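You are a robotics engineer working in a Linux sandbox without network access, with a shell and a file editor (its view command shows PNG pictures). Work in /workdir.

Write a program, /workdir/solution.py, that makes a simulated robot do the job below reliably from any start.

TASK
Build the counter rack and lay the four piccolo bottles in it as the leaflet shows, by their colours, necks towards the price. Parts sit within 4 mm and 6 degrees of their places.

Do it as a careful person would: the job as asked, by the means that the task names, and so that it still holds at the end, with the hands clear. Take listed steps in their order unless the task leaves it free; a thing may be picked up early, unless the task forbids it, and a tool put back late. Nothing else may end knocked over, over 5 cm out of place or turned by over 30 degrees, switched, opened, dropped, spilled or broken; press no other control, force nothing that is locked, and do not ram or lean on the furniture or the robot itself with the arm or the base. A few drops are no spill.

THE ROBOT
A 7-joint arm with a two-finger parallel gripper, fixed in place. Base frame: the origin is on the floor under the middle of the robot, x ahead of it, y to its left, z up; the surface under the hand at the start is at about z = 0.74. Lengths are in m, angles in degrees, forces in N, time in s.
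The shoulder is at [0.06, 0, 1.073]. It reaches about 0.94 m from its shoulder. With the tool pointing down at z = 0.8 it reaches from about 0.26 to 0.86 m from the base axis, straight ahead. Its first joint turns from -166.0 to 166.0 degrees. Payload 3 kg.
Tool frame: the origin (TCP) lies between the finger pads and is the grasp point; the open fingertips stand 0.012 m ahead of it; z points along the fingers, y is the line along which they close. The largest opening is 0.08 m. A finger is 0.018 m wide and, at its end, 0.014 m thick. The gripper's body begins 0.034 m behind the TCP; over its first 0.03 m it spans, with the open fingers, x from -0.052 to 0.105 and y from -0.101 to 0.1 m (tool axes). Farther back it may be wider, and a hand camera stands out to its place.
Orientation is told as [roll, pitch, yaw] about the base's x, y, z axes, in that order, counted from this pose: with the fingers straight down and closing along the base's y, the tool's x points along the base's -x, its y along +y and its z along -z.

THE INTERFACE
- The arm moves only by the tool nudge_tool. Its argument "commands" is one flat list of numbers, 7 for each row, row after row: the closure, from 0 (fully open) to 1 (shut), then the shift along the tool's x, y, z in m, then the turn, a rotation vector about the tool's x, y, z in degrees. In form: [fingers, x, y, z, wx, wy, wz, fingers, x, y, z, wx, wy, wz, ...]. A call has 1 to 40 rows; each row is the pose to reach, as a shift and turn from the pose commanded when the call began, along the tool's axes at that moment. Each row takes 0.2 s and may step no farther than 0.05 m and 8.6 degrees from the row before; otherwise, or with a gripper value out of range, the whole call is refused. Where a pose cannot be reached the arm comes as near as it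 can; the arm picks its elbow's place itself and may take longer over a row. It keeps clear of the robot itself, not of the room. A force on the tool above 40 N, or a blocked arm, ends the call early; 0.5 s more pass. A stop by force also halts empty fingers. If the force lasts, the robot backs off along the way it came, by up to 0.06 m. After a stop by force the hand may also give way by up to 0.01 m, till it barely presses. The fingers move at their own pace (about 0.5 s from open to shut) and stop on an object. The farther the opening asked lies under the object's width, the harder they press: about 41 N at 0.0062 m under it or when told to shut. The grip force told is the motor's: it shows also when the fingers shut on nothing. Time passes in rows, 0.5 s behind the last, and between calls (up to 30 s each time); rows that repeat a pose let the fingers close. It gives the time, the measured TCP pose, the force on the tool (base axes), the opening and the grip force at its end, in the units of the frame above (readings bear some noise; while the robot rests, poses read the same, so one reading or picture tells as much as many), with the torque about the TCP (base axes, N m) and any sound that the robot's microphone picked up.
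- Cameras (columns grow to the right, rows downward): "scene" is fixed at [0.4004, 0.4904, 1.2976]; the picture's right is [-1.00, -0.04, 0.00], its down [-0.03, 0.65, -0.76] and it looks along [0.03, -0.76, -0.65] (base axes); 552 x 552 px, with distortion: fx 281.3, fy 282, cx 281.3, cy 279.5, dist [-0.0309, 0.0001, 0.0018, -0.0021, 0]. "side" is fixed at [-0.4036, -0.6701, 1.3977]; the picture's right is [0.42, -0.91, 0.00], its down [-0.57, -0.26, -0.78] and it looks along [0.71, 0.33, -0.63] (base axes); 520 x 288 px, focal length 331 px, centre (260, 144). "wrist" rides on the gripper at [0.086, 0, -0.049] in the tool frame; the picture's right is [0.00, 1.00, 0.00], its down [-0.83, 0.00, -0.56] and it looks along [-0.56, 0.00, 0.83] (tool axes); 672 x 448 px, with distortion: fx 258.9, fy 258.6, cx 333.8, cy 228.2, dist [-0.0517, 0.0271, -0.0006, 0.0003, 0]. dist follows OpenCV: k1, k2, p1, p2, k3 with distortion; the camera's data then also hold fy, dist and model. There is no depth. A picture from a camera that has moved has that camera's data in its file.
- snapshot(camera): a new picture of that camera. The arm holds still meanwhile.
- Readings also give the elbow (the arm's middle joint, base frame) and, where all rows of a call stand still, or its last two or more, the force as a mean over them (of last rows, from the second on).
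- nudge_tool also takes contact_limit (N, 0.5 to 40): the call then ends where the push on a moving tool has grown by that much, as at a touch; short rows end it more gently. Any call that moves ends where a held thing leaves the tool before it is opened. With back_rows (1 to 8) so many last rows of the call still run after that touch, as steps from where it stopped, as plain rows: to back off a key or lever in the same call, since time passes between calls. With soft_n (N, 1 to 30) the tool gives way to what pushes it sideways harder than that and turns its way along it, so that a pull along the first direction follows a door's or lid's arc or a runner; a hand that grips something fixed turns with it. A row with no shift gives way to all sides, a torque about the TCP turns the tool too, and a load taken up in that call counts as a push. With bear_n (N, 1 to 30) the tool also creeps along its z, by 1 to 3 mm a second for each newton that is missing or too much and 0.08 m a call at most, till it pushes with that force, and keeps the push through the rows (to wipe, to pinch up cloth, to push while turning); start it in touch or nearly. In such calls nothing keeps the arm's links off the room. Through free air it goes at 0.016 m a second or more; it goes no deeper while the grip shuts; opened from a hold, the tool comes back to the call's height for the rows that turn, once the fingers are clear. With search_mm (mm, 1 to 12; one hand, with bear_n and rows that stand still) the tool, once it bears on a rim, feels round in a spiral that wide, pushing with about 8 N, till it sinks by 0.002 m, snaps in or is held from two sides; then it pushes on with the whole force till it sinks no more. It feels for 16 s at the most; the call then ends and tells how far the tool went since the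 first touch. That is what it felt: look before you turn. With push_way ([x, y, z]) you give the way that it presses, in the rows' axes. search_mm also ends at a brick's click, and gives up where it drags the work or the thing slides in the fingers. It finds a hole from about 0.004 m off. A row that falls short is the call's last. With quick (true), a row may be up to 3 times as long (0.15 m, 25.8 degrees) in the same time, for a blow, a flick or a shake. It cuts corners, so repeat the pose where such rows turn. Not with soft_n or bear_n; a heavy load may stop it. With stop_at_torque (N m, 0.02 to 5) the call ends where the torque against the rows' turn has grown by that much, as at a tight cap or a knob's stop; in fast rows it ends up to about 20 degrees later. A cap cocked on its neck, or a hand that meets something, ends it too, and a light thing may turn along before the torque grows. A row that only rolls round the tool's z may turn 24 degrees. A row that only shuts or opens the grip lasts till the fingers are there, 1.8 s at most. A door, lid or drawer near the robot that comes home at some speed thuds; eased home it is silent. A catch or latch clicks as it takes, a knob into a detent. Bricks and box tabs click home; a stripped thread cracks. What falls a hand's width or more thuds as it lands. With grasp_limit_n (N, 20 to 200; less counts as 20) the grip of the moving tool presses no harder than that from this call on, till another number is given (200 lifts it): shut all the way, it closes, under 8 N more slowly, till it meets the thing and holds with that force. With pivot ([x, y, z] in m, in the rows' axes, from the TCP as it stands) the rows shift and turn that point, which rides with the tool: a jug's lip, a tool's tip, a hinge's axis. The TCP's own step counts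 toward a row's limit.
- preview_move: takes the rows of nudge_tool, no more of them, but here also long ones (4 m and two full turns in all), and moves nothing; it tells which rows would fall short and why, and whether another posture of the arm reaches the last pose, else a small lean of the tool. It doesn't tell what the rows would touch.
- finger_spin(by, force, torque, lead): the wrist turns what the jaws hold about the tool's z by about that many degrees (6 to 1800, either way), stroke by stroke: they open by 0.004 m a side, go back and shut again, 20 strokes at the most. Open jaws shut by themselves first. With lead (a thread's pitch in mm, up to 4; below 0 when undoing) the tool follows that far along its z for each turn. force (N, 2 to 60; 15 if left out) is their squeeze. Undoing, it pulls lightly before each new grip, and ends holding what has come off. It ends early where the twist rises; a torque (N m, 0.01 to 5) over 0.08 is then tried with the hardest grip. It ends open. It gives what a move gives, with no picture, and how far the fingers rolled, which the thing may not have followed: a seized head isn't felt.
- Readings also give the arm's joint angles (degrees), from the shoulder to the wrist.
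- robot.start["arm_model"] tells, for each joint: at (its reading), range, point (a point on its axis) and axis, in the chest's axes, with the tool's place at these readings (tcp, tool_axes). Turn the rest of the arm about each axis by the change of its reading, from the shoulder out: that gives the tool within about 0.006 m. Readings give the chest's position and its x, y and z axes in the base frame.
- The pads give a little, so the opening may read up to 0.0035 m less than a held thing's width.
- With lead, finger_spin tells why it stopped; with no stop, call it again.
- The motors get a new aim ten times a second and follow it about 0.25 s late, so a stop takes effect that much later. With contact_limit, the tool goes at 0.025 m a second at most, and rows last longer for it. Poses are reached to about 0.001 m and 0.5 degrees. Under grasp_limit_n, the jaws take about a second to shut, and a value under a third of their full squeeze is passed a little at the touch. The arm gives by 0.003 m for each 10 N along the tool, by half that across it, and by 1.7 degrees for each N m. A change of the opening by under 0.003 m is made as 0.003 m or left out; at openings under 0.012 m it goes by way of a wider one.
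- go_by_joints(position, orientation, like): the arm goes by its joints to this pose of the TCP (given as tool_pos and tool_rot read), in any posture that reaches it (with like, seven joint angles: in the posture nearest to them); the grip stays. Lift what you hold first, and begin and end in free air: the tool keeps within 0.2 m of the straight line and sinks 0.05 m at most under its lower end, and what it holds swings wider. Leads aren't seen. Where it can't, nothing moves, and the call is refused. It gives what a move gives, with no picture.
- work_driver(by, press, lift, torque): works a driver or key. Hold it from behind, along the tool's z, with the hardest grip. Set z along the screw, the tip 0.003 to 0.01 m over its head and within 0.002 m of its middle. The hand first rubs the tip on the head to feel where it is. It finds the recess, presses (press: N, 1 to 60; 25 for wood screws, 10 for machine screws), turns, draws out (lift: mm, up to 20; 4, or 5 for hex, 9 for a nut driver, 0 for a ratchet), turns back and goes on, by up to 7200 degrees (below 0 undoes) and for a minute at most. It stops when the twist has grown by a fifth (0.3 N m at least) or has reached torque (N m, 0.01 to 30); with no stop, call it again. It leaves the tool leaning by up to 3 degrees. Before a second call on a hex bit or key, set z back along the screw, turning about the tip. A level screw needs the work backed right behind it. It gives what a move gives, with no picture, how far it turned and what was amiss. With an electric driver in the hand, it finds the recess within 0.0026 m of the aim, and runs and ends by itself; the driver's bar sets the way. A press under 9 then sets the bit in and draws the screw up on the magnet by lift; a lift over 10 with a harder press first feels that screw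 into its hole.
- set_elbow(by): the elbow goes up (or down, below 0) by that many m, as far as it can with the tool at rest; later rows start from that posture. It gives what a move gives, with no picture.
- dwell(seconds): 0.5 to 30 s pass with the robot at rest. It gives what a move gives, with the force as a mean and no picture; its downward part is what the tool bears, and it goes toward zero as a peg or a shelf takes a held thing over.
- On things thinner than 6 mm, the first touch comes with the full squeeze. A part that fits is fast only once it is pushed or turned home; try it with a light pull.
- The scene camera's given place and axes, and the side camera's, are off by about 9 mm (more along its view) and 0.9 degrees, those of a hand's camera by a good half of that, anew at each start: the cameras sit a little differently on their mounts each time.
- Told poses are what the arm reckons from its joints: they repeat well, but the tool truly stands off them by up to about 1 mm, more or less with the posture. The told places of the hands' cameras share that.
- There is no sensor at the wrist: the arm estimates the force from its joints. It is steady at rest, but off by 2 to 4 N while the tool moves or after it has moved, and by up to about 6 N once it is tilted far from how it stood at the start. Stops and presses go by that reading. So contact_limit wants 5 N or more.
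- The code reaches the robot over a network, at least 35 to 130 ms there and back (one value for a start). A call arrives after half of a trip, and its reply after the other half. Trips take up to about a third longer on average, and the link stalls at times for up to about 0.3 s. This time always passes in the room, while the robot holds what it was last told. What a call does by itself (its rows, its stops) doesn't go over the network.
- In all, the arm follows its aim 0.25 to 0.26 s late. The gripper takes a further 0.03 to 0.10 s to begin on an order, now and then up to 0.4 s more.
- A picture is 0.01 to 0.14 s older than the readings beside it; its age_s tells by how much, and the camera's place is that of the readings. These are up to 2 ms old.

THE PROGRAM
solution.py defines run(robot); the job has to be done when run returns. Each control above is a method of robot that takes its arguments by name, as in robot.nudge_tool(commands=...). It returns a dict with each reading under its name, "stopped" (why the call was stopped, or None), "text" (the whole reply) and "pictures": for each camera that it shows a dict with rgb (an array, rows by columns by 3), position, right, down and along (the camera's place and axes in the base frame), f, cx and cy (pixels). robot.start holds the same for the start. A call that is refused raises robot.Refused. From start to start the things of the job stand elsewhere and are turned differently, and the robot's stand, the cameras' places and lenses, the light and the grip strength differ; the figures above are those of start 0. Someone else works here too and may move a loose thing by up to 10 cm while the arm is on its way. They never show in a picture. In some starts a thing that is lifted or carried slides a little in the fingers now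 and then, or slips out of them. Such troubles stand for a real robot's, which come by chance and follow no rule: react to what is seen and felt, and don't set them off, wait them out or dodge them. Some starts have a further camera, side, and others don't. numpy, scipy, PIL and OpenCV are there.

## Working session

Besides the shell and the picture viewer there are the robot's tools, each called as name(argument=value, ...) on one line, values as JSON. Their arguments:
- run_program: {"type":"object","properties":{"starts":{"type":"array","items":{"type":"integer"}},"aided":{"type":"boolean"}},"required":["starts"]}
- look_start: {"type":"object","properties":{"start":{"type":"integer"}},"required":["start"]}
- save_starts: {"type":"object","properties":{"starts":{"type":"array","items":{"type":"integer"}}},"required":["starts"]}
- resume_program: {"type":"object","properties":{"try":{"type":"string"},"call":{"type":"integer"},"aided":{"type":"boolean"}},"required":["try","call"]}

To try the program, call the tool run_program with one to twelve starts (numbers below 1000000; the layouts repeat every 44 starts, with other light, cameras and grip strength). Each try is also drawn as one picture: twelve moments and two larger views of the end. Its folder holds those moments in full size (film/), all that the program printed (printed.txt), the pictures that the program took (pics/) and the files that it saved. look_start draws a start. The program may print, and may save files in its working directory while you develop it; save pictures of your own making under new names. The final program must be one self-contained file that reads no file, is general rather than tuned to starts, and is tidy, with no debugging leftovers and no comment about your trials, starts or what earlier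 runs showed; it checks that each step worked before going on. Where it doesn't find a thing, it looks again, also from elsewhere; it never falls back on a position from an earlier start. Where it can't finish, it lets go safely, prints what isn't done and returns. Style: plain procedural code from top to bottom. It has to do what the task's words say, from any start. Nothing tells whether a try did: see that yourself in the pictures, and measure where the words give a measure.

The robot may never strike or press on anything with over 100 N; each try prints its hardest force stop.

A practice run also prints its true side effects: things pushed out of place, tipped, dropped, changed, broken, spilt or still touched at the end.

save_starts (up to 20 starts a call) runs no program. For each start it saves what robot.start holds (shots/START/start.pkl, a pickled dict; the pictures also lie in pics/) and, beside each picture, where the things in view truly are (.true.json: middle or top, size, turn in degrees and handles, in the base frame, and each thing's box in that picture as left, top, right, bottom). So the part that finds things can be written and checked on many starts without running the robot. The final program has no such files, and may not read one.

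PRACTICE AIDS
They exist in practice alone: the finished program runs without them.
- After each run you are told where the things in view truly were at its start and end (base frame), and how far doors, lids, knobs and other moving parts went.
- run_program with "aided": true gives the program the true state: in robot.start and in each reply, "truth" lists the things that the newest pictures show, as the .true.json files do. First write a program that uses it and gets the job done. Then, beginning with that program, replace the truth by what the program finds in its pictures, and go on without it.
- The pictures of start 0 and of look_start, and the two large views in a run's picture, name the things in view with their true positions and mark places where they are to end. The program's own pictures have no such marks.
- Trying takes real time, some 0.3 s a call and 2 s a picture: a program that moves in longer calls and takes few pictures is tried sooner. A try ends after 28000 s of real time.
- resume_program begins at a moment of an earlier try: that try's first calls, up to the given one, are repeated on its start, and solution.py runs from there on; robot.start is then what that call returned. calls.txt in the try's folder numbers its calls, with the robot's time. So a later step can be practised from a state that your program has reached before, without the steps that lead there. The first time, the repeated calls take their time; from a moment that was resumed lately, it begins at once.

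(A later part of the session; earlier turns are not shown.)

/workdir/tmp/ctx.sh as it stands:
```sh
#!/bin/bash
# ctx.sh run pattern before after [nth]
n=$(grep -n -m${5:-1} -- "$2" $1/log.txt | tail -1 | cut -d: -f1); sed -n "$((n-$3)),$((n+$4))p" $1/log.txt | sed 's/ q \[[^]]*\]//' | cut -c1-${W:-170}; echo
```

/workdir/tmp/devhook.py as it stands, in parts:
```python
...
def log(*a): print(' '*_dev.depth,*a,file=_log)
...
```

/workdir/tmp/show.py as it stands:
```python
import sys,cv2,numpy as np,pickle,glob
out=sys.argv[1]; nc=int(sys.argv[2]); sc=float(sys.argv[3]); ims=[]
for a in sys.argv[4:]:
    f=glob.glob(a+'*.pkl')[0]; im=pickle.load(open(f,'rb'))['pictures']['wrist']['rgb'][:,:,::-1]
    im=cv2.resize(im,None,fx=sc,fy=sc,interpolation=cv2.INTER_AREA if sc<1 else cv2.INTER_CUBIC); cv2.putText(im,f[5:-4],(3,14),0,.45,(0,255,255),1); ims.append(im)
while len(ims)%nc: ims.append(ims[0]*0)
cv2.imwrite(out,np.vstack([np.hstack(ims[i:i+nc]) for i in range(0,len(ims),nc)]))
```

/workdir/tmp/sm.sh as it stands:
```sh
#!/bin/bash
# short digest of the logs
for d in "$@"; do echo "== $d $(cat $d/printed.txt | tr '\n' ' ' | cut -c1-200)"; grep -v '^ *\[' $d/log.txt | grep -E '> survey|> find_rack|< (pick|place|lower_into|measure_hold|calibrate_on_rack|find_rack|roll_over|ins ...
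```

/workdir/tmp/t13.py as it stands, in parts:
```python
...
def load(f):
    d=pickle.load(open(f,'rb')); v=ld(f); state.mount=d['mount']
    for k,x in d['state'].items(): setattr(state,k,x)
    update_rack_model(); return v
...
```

run_program(starts=[0,22,7,18,28,29,16,14], aided=true)

```text
start 0: the program ran to its end; ended at 467 s after 317 calls; force stops 0; side effects: none; picture: runs/023_start0/film.png
truly, at the start (base frame, m): rack plinth middle [0.346, -0.327, 0.767], turned 111.0 degrees; rack post middle [0.233, -0.574, 0.798], turned -138.0 degrees; rack post middle [0.189, -0.615, 0.798], turned -138.0 degrees; rack post middle [0.144, -0.655, 0.798], turned -138.0 degrees; rack post middle [0.1, -0.696, 0.798], turned -138.0 degrees; low cradle rail middle [0.106, -0.568, 0.762], turned -138.0 degrees; tall cradle rail middle [0.045, -0.502, 0.768], turned -138.0 degrees; piccolo bottle middle [0.574, -0.054, 0.775], turned -45.0 degrees; piccolo bottle middle [0.522, -0.001, 0.775], turned -45.0 degrees; piccolo bottle middle [0.627, -0.106, 0.775], turned -45.0 degrees; piccolo bottle middle [0.679, -0.159, 0.775], turned -45.0 degrees; parts board middle [0.598, -0.08, 0.747], turned -135.0 degrees
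truly, at the end (base frame, m): rack plinth middle [0.346, -0.327, 0.767], turned 111.0 degrees; rack post middle [0.435, -0.399, 0.807], turned -103.0 degrees; rack post middle [0.328, -0.44, 0.807], turned -111.0 degrees; rack post middle [0.363, -0.213, 0.807], turned -79.0 degrees; rack post middle [0.256, -0.254, 0.807], turned -104.0 degrees; low cradle rail middle [0.293, -0.347, 0.849], turned -69.0 degrees; tall cradle rail middle [0.399, -0.306, 0.855], turned -69.0 degrees; piccolo bottle middle [0.329, -0.29, 0.876], turned 111.0 degrees; piccolo bottle middle [0.357, -0.365, 0.876], turned 111.0 degrees; piccolo bottle middle [0.329, -0.29, 0.796], turned 111.0 degrees; piccolo bottle middle [0.357, -0.365, 0.796], turned 111.0 degrees; leaflet middle [0.487, -0.63, 0.873], turned -125.0 degrees; parts board middle [0.099, -0.561, 0.754], turned -138.0 degrees
placed 10 pics 75 cpu 70 err 1 2 1 1 1 0 0 1 1 2

start 22: the program ran to its end; ended at 398 s after 304 calls; force stops 0; side effects: none; picture: runs/023_start22/film.png
truly, at the start (base frame, m): rack plinth middle [0.391, -0.307, 0.767], turned -169.0 degrees; rack post middle [0.27, -0.519, 0.798], turned -134.0 degrees; rack post middle [0.228, -0.561, 0.798], turned -134.0 degrees; rack post middle [0.186, -0.604, 0.798], turned -134.0 degrees; rack post middle [0.144, -0.647, 0.798], turned -134.0 degrees; low cradle rail middle [0.181, -0.538, 0.762], turned -139.0 degrees; tall cradle rail middle [0.079, -0.457, 0.768], turned -134.0 degrees; piccolo bottle middle [0.578, -0.054, 0.775], turned -46.0 degrees; piccolo bottle middle [0.527, -0.001, 0.775], turned -46.0 degrees; piccolo bottle middle [0.629, -0.108, 0.775], turned -46.0 degrees; piccolo bottle middle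 [0.68, -0.162, 0.775], turned -46.0 degrees; leaflet middle [0.532, -0.564, 0.873], turned -141.0 degrees; parts board middle [0.136, -0.513, 0.754], turned -134.0 degrees
truly, at the end (base frame, m): rack plinth middle [0.391, -0.307, 0.767], turned -169.0 degrees; rack post middle [0.499, -0.344, 0.807], turned -56.0 degrees; rack post middle [0.304, -0.382, 0.807], turned -80.0 degrees; rack post middle [0.478, -0.232, 0.807], turned -76.0 degrees; rack post middle [0.282, -0.271, 0.807], turned -101.0 degrees; low cradle rail middle [0.401, -0.363, 0.849], turned 11.0 degrees; tall cradle rail middle [0.38, -0.251, 0.855], turned 11.0 degrees; piccolo bottle middle [0.431, -0.303, 0.796], turned -169.0 degrees; piccolo bottle middle [0.352, -0.317, 0.796], turned -169.0 degrees; piccolo bottle middle [0.431, -0.303, 0.876], turned -169.0 degrees; piccolo bottle middle [0.352, -0.319, 0.876], turned -169.0 degrees; leaflet middle [0.532, -0.564, 0.873], turned -141.0 degrees; parts board middle [0.136, -0.513, 0.754], turned -134.0 degrees
placed 10 pics 70 cpu 37 err 0 2 1 0 0 1 1 0 0 1

start 7: the program ran to its end; ended at 453 s after 323 calls; force stops 0; side effects: none; picture: runs/023_start7/film.png
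truly, at the start (base frame, m): rack plinth middle [0.517, 0.099, 0.767], turned 144.0 degrees; rack post middle [0.635, -0.148, 0.798], turned -100.0 degrees; rack post middle [0.625, -0.207, 0.798], turned -100.0 degrees; rack post middle [0.615, -0.266, 0.798], turned -100.0 degrees; rack post middle [0.605, -0.325, 0.798], turned -100.0 degrees; low cradle rail middle [0.531, -0.221, 0.762], turned -100.0 degrees; tall cradle rail middle [0.443, -0.206, 0.768], turned -100.0 degrees; piccolo bottle middle [0.502, 0.478, 0.775], turned 4.0 degrees; piccolo bottle middle [0.429, 0.473, 0.775], turned 4.0 degrees; piccolo bottle middle [0.576, 0.483, 0.775], turned 4.0 degrees; piccolo bottle middle [0.65, 0.489, 0.775], turned 4.0 degrees; parts board middle [0.521, -0.22, 0.754], turned -100.0 degrees
truly, at the end (base frame, m): rack plinth middle [0.517, 0.099, 0.767], turned 144.0 degrees; rack post middle [0.631, 0.087, 0.807], turned -91.0 degrees; rack post middle [0.565, -0.006, 0.807], turned -70.0 degrees; rack post middle [0.469, 0.204, 0.807], turned -49.0 degrees; rack post middle [0.403, 0.112, 0.807], turned -89.0 degrees; low cradle rail middle [0.484, 0.053, 0.849], turned -36.0 degrees; tall cradle rail middle [0.55, 0.146, 0.855], turned -36.0 degrees; piccolo bottle middle [0.482, 0.12, 0.876], turned 144.0 degrees; piccolo bottle middle [0.547, 0.072, 0.876], turned 144.0 degrees; piccolo bottle middle [0.482, 0.12, 0.796], turned 144.0 degrees; piccolo bottle middle [0.548, 0.073, 0.796], turned 144.0 degrees; leaflet middle [0.842, 0.143, 0.873], turned -89.0 degrees; parts board middle [0.521, -0.22, 0.754], turned -100.0 degrees
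placed 10 pics 76 cpu 42 err 1 1 1 1 1 1 1 1 0 1

start 18: the program ran to its end; ended at 385 s after 294 calls; force stops 0; side effects: none; picture: runs/023_start18/film.png
truly, at the start (base frame, m): rack plinth middle [0.498, 0.118, 0.767], turned 24.0 degrees; rack post middle [0.619, -0.087, 0.798], turned -83.0 degrees; rack post middle [0.627, -0.146, 0.798], turned -83.0 degrees; rack post middle [0.634, -0.206, 0.798], turned -83.0 degrees; rack post middle [0.642, -0.265, 0.798], turned -83.0 degrees; low cradle rail middle [0.541, -0.187, 0.762], turned -83.0 degrees; tall cradle rail middle [0.452, -0.198, 0.768], turned -83.0 degrees; piccolo bottle middle [0.483, 0.421, 0.775], turned 5.0 degrees; piccolo bottle middle [0.409, 0.414, 0.775], turned 5.0 degrees; piccolo bottle middle [0.557, 0.427, 0.775], turned 5.0 degrees; piccolo bottle middle [0.63, 0.434, 0.775], turned 5.0 degrees; parts board middle [0.518, 0.422, 0.747], turned -85.0 degrees
truly, at the end (base frame, m): rack plinth middle [0.498, 0.118, 0.767], turned 24.0 degrees; rack post middle [0.612, 0.108, 0.807], turned -35.0 degrees; rack post middle [0.565, 0.211, 0.807], turned -29.0 degrees; rack post middle [0.43, 0.025, 0.807], turned -53.0 degrees; rack post middle [0.383, 0.128, 0.807], turned -49.0 degrees; low cradle rail middle [0.475, 0.169, 0.849], turned 25.0 degrees; tall cradle rail middle [0.521, 0.066, 0.855], turned 24.0 degrees; piccolo bottle middle [0.46, 0.105, 0.796], turned 24.0 degrees; piccolo bottle middle [0.532, 0.139, 0.796], turned 24.0 degrees; piccolo bottle middle [0.46, 0.105, 0.876], turned 24.0 degrees; piccolo bottle middle [0.533, 0.138, 0.876], turned 24.0 degrees; parts board middle [0.531, -0.188, 0.754], turned -83.0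 degrees; leaflet middle [0.84, 0.196, 0.873], turned -89.0 degrees
placed 10 pics 69 cpu 34 err 0 1 1 1 0 1 1 0 0 0

start 28: the program ran to its end; ended at 444 s after 319 calls; force stops 0; side effects: none; picture: runs/023_start28/film.png
truly, at the start (base frame, m): rack plinth middle [0.616, 0.072, 0.767], turned 145.0 degrees; rack post middle [0.701, -0.16, 0.798], turned -85.0 degrees; rack post middle [0.706, -0.22, 0.798], turned -85.0 degrees; rack post middle [0.71, -0.28, 0.798], turned -85.0 degrees; rack post middle [0.715, -0.339, 0.798], turned -85.0 degrees; low cradle rail middle [0.618, -0.257, 0.762], turned -85.0 degrees; tall cradle rail middle [0.507, -0.289, 0.768], turned -105.0 degrees; piccolo bottle middle [0.604, 0.407, 0.775], turned -1.0 degrees; piccolo bottle middle [0.53, 0.408, 0.775], turned -1.0 degrees; piccolo bottle middle [0.678, 0.406, 0.775], turned -1.0 degrees; piccolo bottle middle [0.752, 0.405, 0.775], turned -1.0 degrees
truly, at the end (base frame, m): rack plinth middle [0.616, 0.072, 0.767], turned 145.0 degrees; rack post middle [0.731, 0.062, 0.807], turned -46.0 degrees; rack post middle [0.665, -0.032, 0.807], turned -87.0 degrees; rack post middle [0.568, 0.176, 0.807], turned -37.0 degrees; rack post middle [0.502, 0.084, 0.807], turned -79.0 degrees; low cradle rail middle [0.584, 0.026, 0.849], turned -35.0 degrees; tall cradle rail middle [0.65, 0.119, 0.855], turned -35.0 degrees; piccolo bottle middle [0.647, 0.045, 0.796], turned 145.0 degrees; piccolo bottle middle [0.582, 0.092, 0.796], turned 145.0 degrees; piccolo bottle middle [0.647, 0.047, 0.876], turned 145.0 degrees; piccolo bottle middle [0.582, 0.092, 0.876], turned 145.0 degrees; leaflet middle [0.963, 0.017, 0.873], turned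 -100.0 degrees; parts board middle [0.608, -0.258, 0.754], turned -86.0 degrees
placed 10 pics 78 cpu 44 err 1 1 0 1 1 1 1 1 1 1

start 29: the program ran to its end; ended at 432 s after 306 calls; force stops 0; side effects: none; picture: runs/023_start29/film.png
truly, at the start (base frame, m): rack plinth middle [0.483, 0.04, 0.767], turned -164.0 degrees; rack post middle [0.593, -0.206, 0.798], turned -99.0 degrees; rack post middle [0.584, -0.265, 0.798], turned -99.0 degrees; rack post middle [0.575, -0.325, 0.798], turned -99.0 degrees; rack post middle [0.566, -0.384, 0.798], turned -99.0 degrees; low cradle rail middle [0.491, -0.281, 0.762], turned -99.0 degrees; tall cradle rail middle [0.393, -0.25, 0.768], turned -93.0 degrees; piccolo bottle middle [0.443, 0.425, 0.775], turned -5.0 degrees; piccolo bottle middle [0.369, 0.431, 0.775], turned -5.0 degrees; piccolo bottle middle [0.516, 0.419, 0.775], turned -5.0 degrees; piccolo bottle middle [0.59, 0.413, 0.775], turned -5.0 degrees; parts board middle [0.478, 0.42, 0.747], turned -95.0 degrees
truly, at the end (base frame, m): rack plinth middle [0.483, 0.04, 0.767], turned -164.0 degrees; rack post middle [0.563, 0.123, 0.807], turned -77.0 degrees; rack post middle [0.595, 0.013, 0.807], turned -41.0 degrees; rack post middle [0.404, -0.042, 0.807], turned -80.0 degrees; rack post middle [0.372, 0.067, 0.807], turned -61.0 degrees; low cradle rail middle [0.499, -0.014, 0.849], turned 16.0 degrees; tall cradle rail middle [0.468, 0.095, 0.855], turned 16.0 degrees; piccolo bottle middle [0.446, 0.025, 0.876], turned -164.0 degrees; piccolo bottle middle [0.523, 0.048, 0.876], turned -164.0 degrees; piccolo bottle middle [0.446, 0.026, 0.796], turned -164.0 degrees; piccolo bottle middle [0.523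, 0.048, 0.796], turned -164.0 degrees; leaflet middle [0.797, 0.11, 0.873], turned -91.0 degrees; parts board middle [0.481, -0.279, 0.754], turned -99.0 degrees
placed 10 pics 71 cpu 39 err 1 1 0 1 1 1 1 1 1 0

start 16: the program ran to its end; ended at 2170 s after 1878 calls; force stops 0; side effects: none; picture: runs/023_start16/film.png
truly, at the start (base frame, m): rack plinth middle [0.415, 0.39, 0.767], turned -161.0 degrees; rack post middle [0.655, 0.271, 0.798], turned -38.0 degrees; rack post middle [0.703, 0.234, 0.798], turned -38.0 degrees; rack post middle [0.751, 0.198, 0.798], turned -38.0 degrees; rack post middle [0.798, 0.161, 0.798], turned -38.0 degrees; low cradle rail middle [0.672, 0.145, 0.762], turned -38.0 degrees; tall cradle rail middle [0.617, 0.073, 0.768], turned -38.0 degrees; piccolo bottle middle [0.141, 0.613, 0.775], turned 37.0 degrees; piccolo bottle middle [0.082, 0.568, 0.775], turned 37.0 degrees; piccolo bottle middle [0.2, 0.657, 0.775], turned 37.0 degrees; piccolo bottle middle [0.259, 0.702, 0.775], turned 37.0 degrees; parts board middle [0.666, 0.137, 0.754], turned -38.0 degrees
truly, at the end (base frame, m): rack plinth middle [0.415, 0.39, 0.767], turned -161.0 degrees; rack post middle [0.651, 0.27, 0.798], turned -32.0 degrees; rack post middle [0.7, 0.234, 0.798], turned -37.0 degrees; rack post middle [0.748, 0.198, 0.798], turned -37.0 degrees; rack post middle [0.796, 0.162, 0.798], turned -37.0 degrees; low cradle rail middle [0.67, 0.144, 0.762], turned -37.0 degrees; tall cradle rail middle [0.616, 0.072, 0.768], turned -37.0 degrees; piccolo bottle middle [0.141, 0.613, 0.775], turned 37.0 degrees; piccolo bottle middle [0.082, 0.568, 0.775], turned 37.0 degrees; piccolo bottle middle [0.378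, 0.374, 0.796], turned -161.0 degrees; piccolo bottle middle [0.454, 0.399, 0.796], turned -161.0 degrees; parts board middle [0.664, 0.136, 0.754], turned -37.0 degrees
Not done: step 3, a post.
Not done: step 4, a post.
Not done: step 5, a post.
Not done: step 6, a post.
Not done: step 7, a low rail.
Not done: step 8, a tall rail.
Not done: step 9, a pink bottle.
Not done: step 10, a green bottle.
placed 2 pics 173 cpu 148 err 0 1 99 99 99 99 99 99 80 80

start 14: the program ran to its end; ended at 390 s after 300 calls; force stops 0; side effects: none; picture: runs/023_start14/film.png
truly, at the start (base frame, m): rack plinth middle [0.448, 0.37, 0.767], turned -12.0 degrees; rack post middle [0.698, 0.292, 0.798], turned -44.0 degrees; rack post middle [0.741, 0.25, 0.798], turned -44.0 degrees; rack post middle [0.784, 0.208, 0.798], turned -44.0 degrees; rack post middle [0.827, 0.166, 0.798], turned -44.0 degrees; low cradle rail middle [0.699, 0.165, 0.762], turned -44.0 degrees; tall cradle rail middle [0.612, 0.115, 0.768], turned -76.0 degrees; piccolo bottle middle [0.147, 0.605, 0.775], turned 53.0 degrees; piccolo bottle middle [0.103, 0.545, 0.775], turned 53.0 degrees; piccolo bottle middle [0.192, 0.664, 0.775], turned 53.0 degrees; piccolo bottle middle [0.236, 0.723, 0.775], turned 53.0 degrees
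truly, at the end (base frame, m): rack plinth middle [0.449, 0.37, 0.767], turned -12.0 degrees; rack post middle [0.558, 0.404, 0.807], turned -65.0 degrees; rack post middle [0.364, 0.447, 0.807], turned -62.0 degrees; rack post middle [0.534, 0.293, 0.807], turned -12.0 degrees; rack post middle [0.338, 0.335, 0.807], turned -9.0 degrees; low cradle rail middle [0.461, 0.425, 0.849], turned -12.0 degrees; tall cradle rail middle [0.437, 0.314, 0.855], turned 168.0 degrees; piccolo bottle middle [0.489, 0.364, 0.876], turned -12.0 degrees; piccolo bottle middle [0.489, 0.366, 0.796], turned -12.0 degrees; piccolo bottle middle [0.411, 0.382, 0.876], turned -12.0 degrees; piccolo bottle middle [0.41, 0.382, 0.796], turned -12.0 degrees; leaflet middle [0.605, 0.653, 0.873], turned -45.0 degrees; parts board middle [0.692, 0.157, 0.754], turned -44.0 degrees
placed 10 pics 69 cpu 36 err 1 0 1 1 1 1 1 0 0 2
```

```bash
cd /workdir; N=12 tmp/sm.sh runs/023_start16; W=200 tmp/ctx.sh runs/023_start16 '> pick.*post' 0 62 1
```

```text
== runs/023_start16 Not done: step 3, a post. Not done: step 4, a post. Not done: step 5, a post. Not done: step 6, a post. Not done: step 7, a low rail. Not done: step 8, a tall rail. Not done: step 9, a pink bottle. No
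      1  > find_rack [0, 45, -45 ..7]
      1  > survey
      1   < line_up None  
      1   > put_back
      1   < put_back None cpu0.0 
      1  < place False cpu0.2 
      1  > survey [0.65 0.27 0.89]
      1   < line_up None  
      1   > put_back
      1   < put_back None cpu0.0 
      1  < place False cpu0.2 
      1  > survey [0.65 0.27 0.89]
picks 32 search 0
 > pick plan 2.8 #4 o0.036 post(654.4 269.8 800.1 | -0.2 0.0 -0.0) m+0.18/44 inhand(0.0 -0.0 17.0 | -180.0 0.0 -90.0)
  [78] t 129.5 3  [0.3744, 0.3507, 0.9222] [8.0, 0.4, -70.5] F [-1.8, -0.2, 0.3] w 0.08  
  [79] t 133.1 15  [0.6538, 0.2699, 0.9228] [0.0, 0.0, 24.2] F [-1.7, 0.5, 0.2] w 0.08  
  [80] t 134.2 2  [0.655, 0.2708, 0.8924] [-0.1, 0.0, 24.7] F [-1.3, 0.1, -0.2] w 0.08  
  [81] pic 21
  < best_fit post(655.1 270.5 798.5 | 0.2 0.0 -0.5) m+0.06/105  
  [82] t 135.7 3  [0.6551, 0.2705, 0.8926] [-0.3, 0.2, 24.7] F [-0.8, 1.1, -0.6] w 0.0363  
  [83] t 136.7 2  [0.6553, 0.2704, 0.855] [0.1, -0.1, 24.7] F [-0.6, 1.3, 0.3] w 0.0363  
  [84] t 137.7 2  [0.6552, 0.2703, 0.8563] [0.1, -0.1, 24.2] F [-0.7, 1.3, 0.1] w 0.0363  
  [85] t 138.7 2  [0.6552, 0.2704, 0.8551] [0.1, -0.1, 24.2] F [-0.4, 1.5, 0.3] w 0.0363  
  [86] t 141.1 9 {'contact_limit': 12} [0.6551, 0.27, 0.8156] [0.4, 0.3, 24.6] F [-0.7, 0.8, -0.9] w 0.0363  
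  [87] pic 22
  < best_fit post(655.6 270.7 797.8 | 0.2 -0.0 -0.4) m-0.02/141  
  [88] t 142.7 3  [0.6551, 0.2701, 0.8156] [0.4, 0.3, 24.6] F [-0.6, 0.9, -0.7] w 0.0191  
  [89] t 144.3 5  [0.6547, 0.2704, 0.8502] [0.4, 0.3, 24.6] F [-0.6, 0.8, 0.0] w 0.0191  
  [90] pic 23
   < best_fit post(655.7 270.4 832.3 | -0.7 0.0 -65.6) m-0.04/108  
  < measure_hold True  (-1.0 -0.5 17.9 | 179.6 0.4 -89.8)
 < pick True cpu0.3 
 > place 4
   [91] t 145.8 3  [0.6549, 0.2699, 0.924] [0.3, 0.3, 24.6] F [-1.8, 0.4, 0.9] w 0.0191  
   [92] t 148.0 8  [0.5026, 0.4582, 0.9238] [0.2, -0.7, 61.0] F [-1.3, 1.0, -0.4] w 0.0191  
   [93] t 148.8 2  [0.5029, 0.4578, 0.9239] [0.2, -0.7, 60.9] F [-1.1, 0.7, -0.4] w 0.0191  
   [94] t 149.6 2  [0.5029, 0.4578, 0.9238] [0.2, -0.7, 60.9] F [-1.1, 0.5, -0.3] w 0.0191  
   [95] t 150.4 3  [0.5027, 0.4578, 0.9222] [0.2, -0.7, 60.4] F [-1.5, 0.6, 0.3] w 0.0191  
   [96] t 151.2 3  [0.503, 0.4583, 0.9219] [0.2, -0.7, 59.4] F [-0.1, -0.1, 0.2] w 0.0191  
   [97] t 152.1 3  [0.503, 0.4583, 0.9209] [0.2, -0.8, 58.4] F [0.0, 0.3, 0.0] w 0.0191  
   [98] t 152.9 4  [0.5017, 0.4595, 0.9176] [0.4, -0.8, 61.8] F [0.0, -0.1, 0.3] w 0.0191  
   [99] t 153.7 4  [0.5014, 0.4599, 0.9173] [0.3, -0.9, 63.0] F [-0.2, -0.6, 0.6] w 0.0191  
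   [100] t 154.5 4  [0.501, 0.46, 0.9163] [0.4, -0.9, 64.0] F [-1.5, 0.0, -0.2] w 0.0191  
   [101] t 155.3 5  [0.5009, 0.4598, 0.9154] [0.4, -1.0, 62.0] F [-1.6, -0.2, -0.5] w 0.0191  
   [102] t 156.1 5  [0.5008, 0.4598, 0.9153] [0.4, -0.9, 60.0] F [-0.7, -0.3, -0.1] w 0.0191  
   [103] t 156.9 5  [0.5009, 0.4597, 0.9142] [0.4, -1.0, 58.5] F [-1.0, -0.7, 0.4] w 0.0191  
   [104] t 157.8 6  [0.5013, 0.4601, 0.9132] [0.4, -1.0, 60.0] F [-0.3, -0.7, -0.2] w 0.0191  
   [105] t 158.6 6  [0.5016, 0.4606, 0.9132] [0.4, -1.0, 62.0] F [-1.1, -0.6, 0.4] w 0.0191  
   [106] t 159.4 6  [0.5011, 0.4603, 0.9122] [0.4, -1.0, 64.0] F [-0.4, 0.7, -0.3] w 0.0191  
   [107] t 160.4 7  [0.5001, 0.4611, 0.9111] [0.4, -1.3, 56.5] F [-0.4, -0.8, -1.3] w 0.0191  
   [108] t 161.4 6  [0.4971, 0.4624, 0.91] [0.6, -1.6, 49.4] F [-2.2, 0.3, 1.3] w 0.0191  
   [109] t 162.2 6  [0.4976, 0.4622, 0.9091] [0.5, -1.6, 47.3] F [-0.7, 0.2, 0.9] w 0.0191  
   [110] t 163.2 10  [0.4988, 0.4618, 0.9095] [0.6, -1.6, 54.3] F [-1.4, 0.7, -0.3] w 0.0191  
   [111] t 164.1 9  [0.499, 0.4616, 0.9095] [0.5, -1.4, 57.8] F [-0.7, -0.4, 0.1] w 0.0191  
   [112] t 164.8 8  [0.499, 0.4615, 0.9093] [0.5, -1.4, 61.0] F [-2.4, -0.3, 0.0] w 0.0191  
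   [113] t 165.7 9  [0.4995, 0.4613, 0.9085] [0.5, -1.4, 57.6] F [-2.4, 0.3, 1.2] w 0.0191  
   [114] t 166.5 9  [0.5005, 0.4612, 0.908] [0.5, -1.4, 54.3] F [-1.7, -0.1, -0.1] w 0.0191  
   [115] t 167.5 8  [0.4989, 0.4616, 0.908] [0.7, -1.3, 46.6] F [-1.2, -0.4, -0.9] w 0.0191  
   [116] t 168.5 12  [0.4992, 0.4615, 0.9072] [0.7, -1.2, 53.2] F [-1.2, 1.4, 1.6] w 0.0191  
   [117] t 169.5 11  [0.5001, 0.4612, 0.9068] [0.7, -1.3, 60.9] F [-0.9, 0.1, -0.1] w 0.0191  
   [118] t 170.3 10  [0.5011, 0.4608, 0.907] [0.8, -1.2, 64.7] F [-0.5, -0.4, 0.7] w 0.0191  
   [119] t 171.6 12  [0.5015, 0.4608, 0.9068] [0.7, -1.3, 57.5] F [-1.1, 0.0, -0.8] w 0.0191  
   [120] t 172.6 11  [0.5009, 0.461, 0.9062] [0.8, -1.2, 50.0] F [-0.6, 0.3, 0.8] w 0.0191  
   [121] t 173.8 10  [0.4983, 0.4622, 0.9066] [0.8, -1.3, 36.5] F [-1.3, 0.7, -1.4] w 0.0191  
  < line_up None  
  > put_back
   [122] t 174.8 2  [0.4979, 0.4621, 0.9232] [0.8, -1.3, 36.6] F [-0.3, 1.3, -0.6] w 0.0191  
   [123] t 177.1 8  [0.6536, 0.2694, 0.924] [0.5, -0.7, 24.4] F [-1.2, 0.1, 0.3] w 0.0191  
   [124] t 178.3 3  [0.654, 0.2714, 0.8463] [0.4, -0.2, 24.5] F [-0.1, 1.4, 0.7] w 0.0191  
   [125] t 179.3 2  [0.6534, 0.2702, 0.8461] [0.8, -0.5, 25.0] F [-0.5, 1.0, 0.5] w 0.0191  
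   [126] t 180.3 2  [0.6544, 0.2703, 0.8467] [0.1, -0.6, 24.4] F [-0.2, 1.8, 0.5] w 0.0191  
   > lower_into (653.9 270.4 816.4 | 179.5 0.4 -155.4)
    [127] t 183.3 12 {'contact_limit': 10} [0.654, 0.2707, 0.8157] [0.8, -0.4, 24.4] F [-1.3, 0.9, 1.9] w 0.0191  
   < lower_into True cpu0.0 
   [128] t 184.7 3  [0.6543, 0.2706, 0.8148] [0.8, -0.4, 24.4] F [-0.6, 1.3, -1.3] w 0.0361  
   [129] t 186.3 5  [0.6538, 0.2692, 0.8898] [0.8, -0.4, 24.4] F [-0.2, 1.2, -0.2] w 0.0361  
```

```bash
cd /workdir; N=6 tmp/sm.sh runs/023_start{0,22,7,18,28,29,14}
```

```text
== runs/023_start0 placed 10 pics 75 cpu 70 err 1 2 1 1 1 0 0 1 1 2 
      1  > find_rack [0, -45, 45 ..7]
      1  > survey
      1  < place False cpu1.5 
picks 10 search 0
== runs/023_start22 placed 10 pics 70 cpu 37 err 0 2 1 0 0 1 1 0 0 1 
      1  > find_rack [-45, 0, 45 ..7]
      1  > survey
picks 10 search 0
== runs/023_start7 placed 10 pics 76 cpu 42 err 1 1 1 1 1 1 1 1 0 1 
      1  > find_rack [-45, 0, 45 ..7]
      1  > survey
      1  < place False cpu3.7 
      1  > survey [0.41 0.11 0.9 ]
picks 10 search 0
== runs/023_start18 placed 10 pics 69 cpu 34 err 0 1 1 1 0 1 1 0 0 0 
      1  > find_rack [45, 0, -45 ..7]
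      1  > survey
picks 10 search 0
== runs/023_start28 placed 10 pics 78 cpu 44 err 1 1 0 1 1 1 1 1 1 1 
      1  > find_rack [45, 0, -45 ..7]
      1  < calibrate_on_rack False cpu2.6 (array([ 0.38,  2.74,  9.28, -0.18, -0.55,  0.39]), '(61
      1  > find_rack [45, 0, -45 ..7]
      1  > survey
picks 10 search 0
== runs/023_start29 placed 10 pics 71 cpu 39 err 1 1 0 1 1 1 1 1 1 0 
      1  > find_rack [45, 0, -45 ..7]
      1  > survey
picks 10 search 0
== runs/023_start14 placed 10 pics 69 cpu 36 err 1 0 1 1 1 1 1 0 0 2 
      1  > find_rack [45, 0, -45 ..7]
      1  > survey
picks 10 search 0
```

```bash
cd /workdir; grep -E '^ *\[(4|20|30|45|60|70|76|77|78|79|91|92|93|96|100|110|121|123)\] t' runs/023_start16/log.txt | sed 's/ F \[[^]]*\]//' | cut -c1-260; python - <<'EOF'
import pickle
d=pickle.load(open('/workdir/shots/0/start.pkl','rb')) if __import__('os').path.exists('/workdir/shots/0/start.pkl') else None
import glob
d=d or pickle.load(open(glob.glob('/workdir/shots/*/start.pkl')[0],'rb'))
print(d['arm_model'])
EOF
```

```text
  [4] t 8.8 13  [0.4241, 0.4274, 1.0863] [0.3, 20.1, 45.0] w 0.08 q [34, 15, 17, 94, -2, 91, 6]  
  [20] t 48.0 19  [0.2443, 0.7168, 0.9178] [0.0, -0.2, 128.1] w 0.08 q [55, 48, 29, 76, -23, 63, -41]  
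  [30] t 59.5 5  [0.247, 0.7184, 0.8096] [0.1, 0.6, 127.3] w 0.0515 q [58, 57, 25, 74, -26, 55, -39]  
  [45] t 79.7 3  [0.4607, 0.3794, 0.7963] [0.0, 0.4, -70.6] w 0.0615 q [53, 28, -9, 126, 10, 26, 107]  
  [60] t 101.5 3  [0.1871, 0.6739, 0.7743] [8.1, 0.5, 127.7] w 0.0514 q [60, 54, 23, 85, -18, 52, -41]  
   [70] t 115.8 2  [0.3841, 0.354, 0.8121] [7.8, 0.0, -70.4] w 0.0514 q [80, 20, -26, 144, 22, 12, 104]  
  [76] t 124.3 3  [0.3748, 0.3506, 0.8696] [8.0, 0.4, -70.5] w 0.08 q [96, 10, -45, 148, 10, 18, 113]  
  [78] t 129.5 3  [0.3744, 0.3507, 0.9222] [8.0, 0.4, -70.5] w 0.08 q [151, 5, -101, 147, 3, 26, 118]  
  [79] t 133.1 15  [0.6538, 0.2699, 0.9228] [0.0, 0.0, 24.2] w 0.08 q [153, -48, -118, 100, -48, 63, 28]  
   [91] t 145.8 3  [0.6549, 0.2699, 0.924] [0.3, 0.3, 24.6] w 0.0191 q [152, -51, -114, 99, -51, 65, 29]  
   [92] t 148.0 8  [0.5026, 0.4582, 0.9238] [0.2, -0.7, 61.0] w 0.0191 q [164, -80, -90, 102, -80, 88, 24]  
   [93] t 148.8 2  [0.5029, 0.4578, 0.9239] [0.2, -0.7, 60.9] w 0.0191 q [164, -81, -89, 102, -81, 88, 24]  
   [96] t 151.2 3  [0.503, 0.4583, 0.9219] [0.2, -0.7, 59.4] w 0.0191 q [164, -81, -89, 102, -82, 88, 26]  
   [100] t 154.5 4  [0.501, 0.46, 0.9163] [0.4, -0.9, 64.0] w 0.0191 q [164, -78, -92, 102, -79, 85, 21]  
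   [110] t 163.2 10  [0.4988, 0.4618, 0.9095] [0.6, -1.6, 54.3] w 0.0191 q [164, -84, -89, 103, -84, 88, 32]  
   [121] t 173.8 10  [0.4983, 0.4622, 0.9066] [0.8, -1.3, 36.5] w 0.0191 q [164, -84, -89, 103, -85, 88, 50]  
   [123] t 177.1 8  [0.6536, 0.2694, 0.924] [0.5, -0.7, 24.4] w 0.0191 q [144, -83, -88, 98, -83, 90, 38]  
{'at': [-6.07, -18.63, -4.0, 148.75, -1.67, 49.83, -8.78], 'range': [[-164.0, 164.0], [-99.0, 99.0], [-164.0, 164.0], [6.0, 174.0], [-164.0, 164.0], [-33.0, 179.0], [-209.0, 119.0]], 'point': [[0.06, 0.0, 0.0], [0.06, 0.0, 0.0], [-0.0404, 0.0107, 0.2994], [0.0365, -0.0033, 0.3257], [0.3788, -0.0586, 0.1412], [0.3788, -0.0586, 0.1412], [0.4658, -0.0721, 0.0342]], 'axis': [[0.0, 0.0, 1.0], [0.1058, 0.9944, 0.0], [-0.3177, 0.0338, 0.9476], [0.1713, 0.985, 0.0223], [0.7554, -0.1168, -0.6447], [0.1528, 0.9883, 0.0], [0.0005, -0.0001, -1.0]], 'slides': [False, False, False, False, False, False, False], 'tcp': [0.4659, -0.0721, -0.0658], 'tool_axes': [[-1.0, 0.0001, -0.0005], [0.0001, 1.0, -0.0001], [0.0005, -0.0001, -1.0]]}
```

```bash
cd /workdir; cat > tmp/qs.py <<'EOF'
import re,sys,glob,numpy as np
for d in sys.argv[1:]:
    L=[l for l in open(d+'/log.txt') if ' q [' in l]
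    Q=np.array([eval(re.search(r' q (\[[^\]]*\])',l).group(1)) for l in L])
    print(d[5:],'q1',Q[:,0].min(),Q[:,0].max(),'q2',Q[:,1].min(),'q3',Q[:,2].min(),Q[:,2].max(),'q5',abs(Q[:,4]).max(),'q7',Q[:,6].min(),Q[:,6].max())
EOF
python tmp/qs.py runs/01[1234]_* runs/023_*; for s in 0 7; do W=150 tmp/ctx.sh runs/023_start$s '< place False' 7 0; done;  W=150 tmp/ctx.sh runs/023_start28 '< calibrate_on_rack False' 24 0 | grep best_fit
```

```text
011_start44 q1 -64 14 q2 -45 q3 -70 15 q5 46 q7 -86 119
011_start47 q1 -17 56 q2 -19 q3 -37 39 q5 34 q7 -88 99
011_start51 q1 -91 56 q2 -19 q3 -39 116 q5 68 q7 -189 119
012_start45 q1 16 75 q2 -19 q3 -12 41 q5 37 q7 -88 71
012_start46 q1 -20 71 q2 -8 q3 -20 76 q5 41 q7 -158 75
012_start48 q1 21 75 q2 -19 q3 -8 32 q5 39 q7 -89 81
012_start49 q1 -25 62 q2 -16 q3 -9 78 q5 42 q7 -137 65
012_start53 q1 16 59 q2 -36 q3 -12 38 q5 32 q7 -88 89
012_start54 q1 28 76 q2 -11 q3 -20 26 q5 31 q7 -88 88
012_start6 q1 30 118 q2 -32 q3 -71 4 q5 39 q7 -87 107
012_start8 q1 -14 127 q2 -20 q3 -45 69 q5 46 q7 -209 119
013_start55 q1 13 82 q2 -20 q3 -36 25 q5 28 q7 -157 85
013_start56 q1 26 108 q2 -25 q3 -62 22 q5 110 q7 -89 93
013_start57 q1 20 102 q2 -6 q3 -52 38 q5 61 q7 -176 78
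014_start58 q1 7 133 q2 -24 q3 -118 30 q5 42 q7 -88 65
014_start59 q1 -125 85 q2 -33 q3 -26 144 q5 70 q7 -165 96
014_start60 q1 -136 72 q2 -69 q3 -24 144 q5 158 q7 -183 116
023_start0 q1 -54 80 q2 -56 q3 -139 2 q5 52 q7 -80 119
023_start14 q1 17 76 q2 -18 q3 -25 25 q5 30 q7 -97 63
023_start16 q1 8 164 q2 -87 q3 -124 29 q5 88 q7 -91 118
023_start18 q1 -33 38 q2 -35 q3 -21 44 q5 40 q7 -109 65
023_start22 q1 -46 75 q2 -29 q3 -118 -20 q5 62 q7 -79 73
023_start28 q1 -66 46 q2 -31 q3 -19 74 q5 54 q7 -209 119
023_start29 q1 -18 53 q2 -28 q3 -46 12 q5 45 q7 -80 84
023_start7 q1 -102 56 q2 -29 q3 -42 108 q5 94 q7 -186 119
  [304] t 449.8 3  [0.313, -0.2953, 0.9508] [-0.3, -2.3, -159.6] F [1.2, -0.5, 0.0] w 0.08  
  TRUTH piccolo bottle [0.329, -0.29, 0.876] 111.0 90 13
  [305] pic 71
  > check_place 9 [view]
   < best_fit green bottle(329.9 -289.5 876.8 | 89.3 0.0 111.0) m+0.23/166  
   < best_fit rack(346.2 -326.5 738.5 | 0.1 -0.3 111.1) m+0.05/1111  
  < check_place False cpu0.6 
 < place False cpu1.5 

  [195] t 275.7 5  [0.4065, 0.1102, 0.901] [0.4, 2.1, -5.8] F [-1.7, -1.0, -1.2] w 0.0362  
  [196] t 277.1 3  [0.4066, 0.1103, 0.901] [0.4, 2.1, -5.8] F [-1.8, -0.9, -1.2] w 0.08  
  TRUTH rack post [0.403, 0.112, 0.807] -89.0 0 21
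  [197] pic 47
  > check_place 3 [view]
   < best_fit post(403.1 111.5 807.1 | -0.6 -0.1 144.6) m-0.19/106  
  < check_place False cpu0.0 
 < place False cpu3.7 

  < best_fit rack(609.7 83.6 747.3 | -0.1 -0.8 145.3) m+0.20/716  
  < best_fit rack(606.7 83.2 748.1 | -0.6 -0.2 145.3) m+0.17/812  
  < best_fit rack(618.2 89.5 746.9 | -0.7 0.1 145.4) m-0.21/760  
  < best_fit rack(624.3 85.2 749.7 | -2.6 0.3 145.3) m-0.30/780  
  < best_fit rack(609.7 83.5 746.9 | 0.3 0.8 -34.7) m-0.02/705  
  < best_fit rack(606.8 83.2 747.7 | 0.5 0.4 -34.6) m-0.03/823  
  < best_fit rack(618.0 89.4 747.4 | -1.1 0.4 -34.5) m-0.21/735  
  < best_fit rack(625.0 83.3 745.0 | 3.5 -0.5 -34.6) m-0.26/772  
  < best_fit rack(614.5 82.6 740.2 | 0.1 -0.4 144.8) m+0.20/716  
  < best_fit rack(614.6 82.8 740.0 | -0.4 0.2 144.7) m+0.17/812  
  < best_fit rack(618.9 83.3 740.2 | -0.4 0.3 144.8) m-0.20/761  
  < best_fit rack(617.4 81.1 740.7 | 0.4 0.1 144.8) m-0.28/767  
  < best_fit rack(615.0 82.4 740.1 | 0.1 -0.4 144.8) m+0.20/716  
  < best_fit rack(615.1 82.6 740.0 | -0.4 0.2 144.7) m+0.17/812  
  < best_fit rack(616.2 84.6 740.1 | -0.3 0.1 144.8) m-0.24/763  
  < best_fit rack(617.5 81.5 740.6 | 0.4 0.1 144.8) m-0.28/767  
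  < best_fit rack(615.0 82.3 740.1 | 0.1 -0.4 144.8) m+0.20/716  
  < best_fit rack(615.1 82.5 740.0 | -0.4 0.2 144.7) m+0.17/812  
  < best_fit rack(618.7 82.8 740.3 | -0.4 0.3 144.8) m-0.19/761  
  < best_fit rack(617.5 81.6 740.6 | 0.4 0.1 144.8) m-0.28/767  
```

```bash
cd /workdir; grep -n -m60 -E ' t | pic |TRUTH|calibrate|find_rack' runs/023_start28/log.txt | head -34 | sed 's/ F \[[^]]*\]//' | cut -c1-150; python tmp/show.py tmp/a.png 3 0.6 runs/023_start28/00{2,3,4,5,9} runs/023_start28/010
```

```text
1: [1] t 1.0 2  [0.4058, 0.1506, 1.0798] [0.1, -0.1, -0.1] w 0.08 q [22, -31, 2, 148, 1, 63, 23]  
2: > find_rack [45, 0, -45 ..7]
3:  [2] t 3.3 8  [0.4271, 0.4243, 1.0834] [-0.1, 20.1, 45.1] w 0.08 q [36, 15, 14, 95, -2, 91, 6]  
4:  TRUTH parts board [0.639, 0.405, 0.747] -91.0 0 9000
5:  [3] pic 1
6:  [4] t 9.2 13  [0.6024, -0.0029, 1.0832] [0.4, 20.0, -0.2] w 0.08 q [8, 11, -9, 100, 2, 89, -1]  
7:  TRUTH parts board [0.608, -0.258, 0.754] -85.0 0 664
8:  TRUTH leaflet [0.963, 0.017, 0.873] -100.0 0 9000
9:  [5] pic 2
10: < find_rack True cpu5.3 
11: > calibrate_on_rack
12:  [6] t 14.3 8  [0.6322, 0.2098, 0.973] [-0.4, 18.2, 9.0] w 0.08 q [21, 27, -2, 93, 4, 78, 9]  
13:  [7] pic 3
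14:  [8] t 16.6 8  [0.6511, -0.0312, 0.977] [0.2, 11.9, 9.0] w 0.08 q [6, 20, -10, 104, 1, 68, -13]  
15:  [9] pic 4
16:  [10] t 19.5 11  [0.6068, 0.0866, 0.9791] [0.0, 4.8, -61.0] w 0.08 q [18, 8, -10, 122, 8, 52, 64]  
17:  [11] pic 5
18:  [12] t 24.6 22  [0.5894, 0.1243, 0.9731] [0.2, 17.6, 90.2] w 0.08 q [15, 9, 2, 122, -21, 57, -60]  
19:  [13] t 26.1 5  [0.5872, 0.1311, 0.9726] [-0.4, 20.2, 118.6] w 0.08 q [15, 5, 4, 129, -29, 46, -80]  
20:  [14] pic 6
41: < calibrate_on_rack False cpu2.6 (array([ 0.38,  2.74,  9.28, -0.18, -0.55,  0.39]), '(615.1 82.3 740.0 | -0.0 -0.0 144.8)')
42: > find_rack [45, 0, -45 ..7]
43:  [15] t 30.1 4  [0.5871, 0.1308, 1.0834] [-0.4, 20.1, 118.5] w 0.08 q [15, -3, 4, 122, -23, 59, -88]  
44:  [16] t 32.8 11  [0.4272, 0.4246, 1.0848] [0.3, 20.2, 45.1] w 0.08 q [36, 15, 14, 94, -2, 91, 6]  
45:  [17] pic 7
46:  [18] t 38.7 13  [0.604, -0.0027, 1.0832] [0.2, 20.0, 0.2] w 0.08 q [8, 12, -9, 99, 1, 89, -2]  
47:  [19] pic 8
48: < find_rack True cpu4.8 
49: > calibrate_on_rack
50:  [20] t 43.3 8  [0.6416, 0.2071, 0.9651] [-0.3, 17.9, 8.5] w 0.08 q [19, 28, 0, 92, 3, 77, 9]  
51:  [21] pic 9
52:  [22] t 45.6 8  [0.6568, -0.0349, 0.969] [0.1, 12.1, 8.6] w 0.08 q [4, 21, -7, 103, 0, 68, -12]  
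53:  [23] pic 10
54:  [24] t 48.5 11  [0.6137, 0.0841, 0.9698] [0.1, 4.7, -61.6] w 0.08 q [16, 10, -9, 121, 8, 51, 64]  
```

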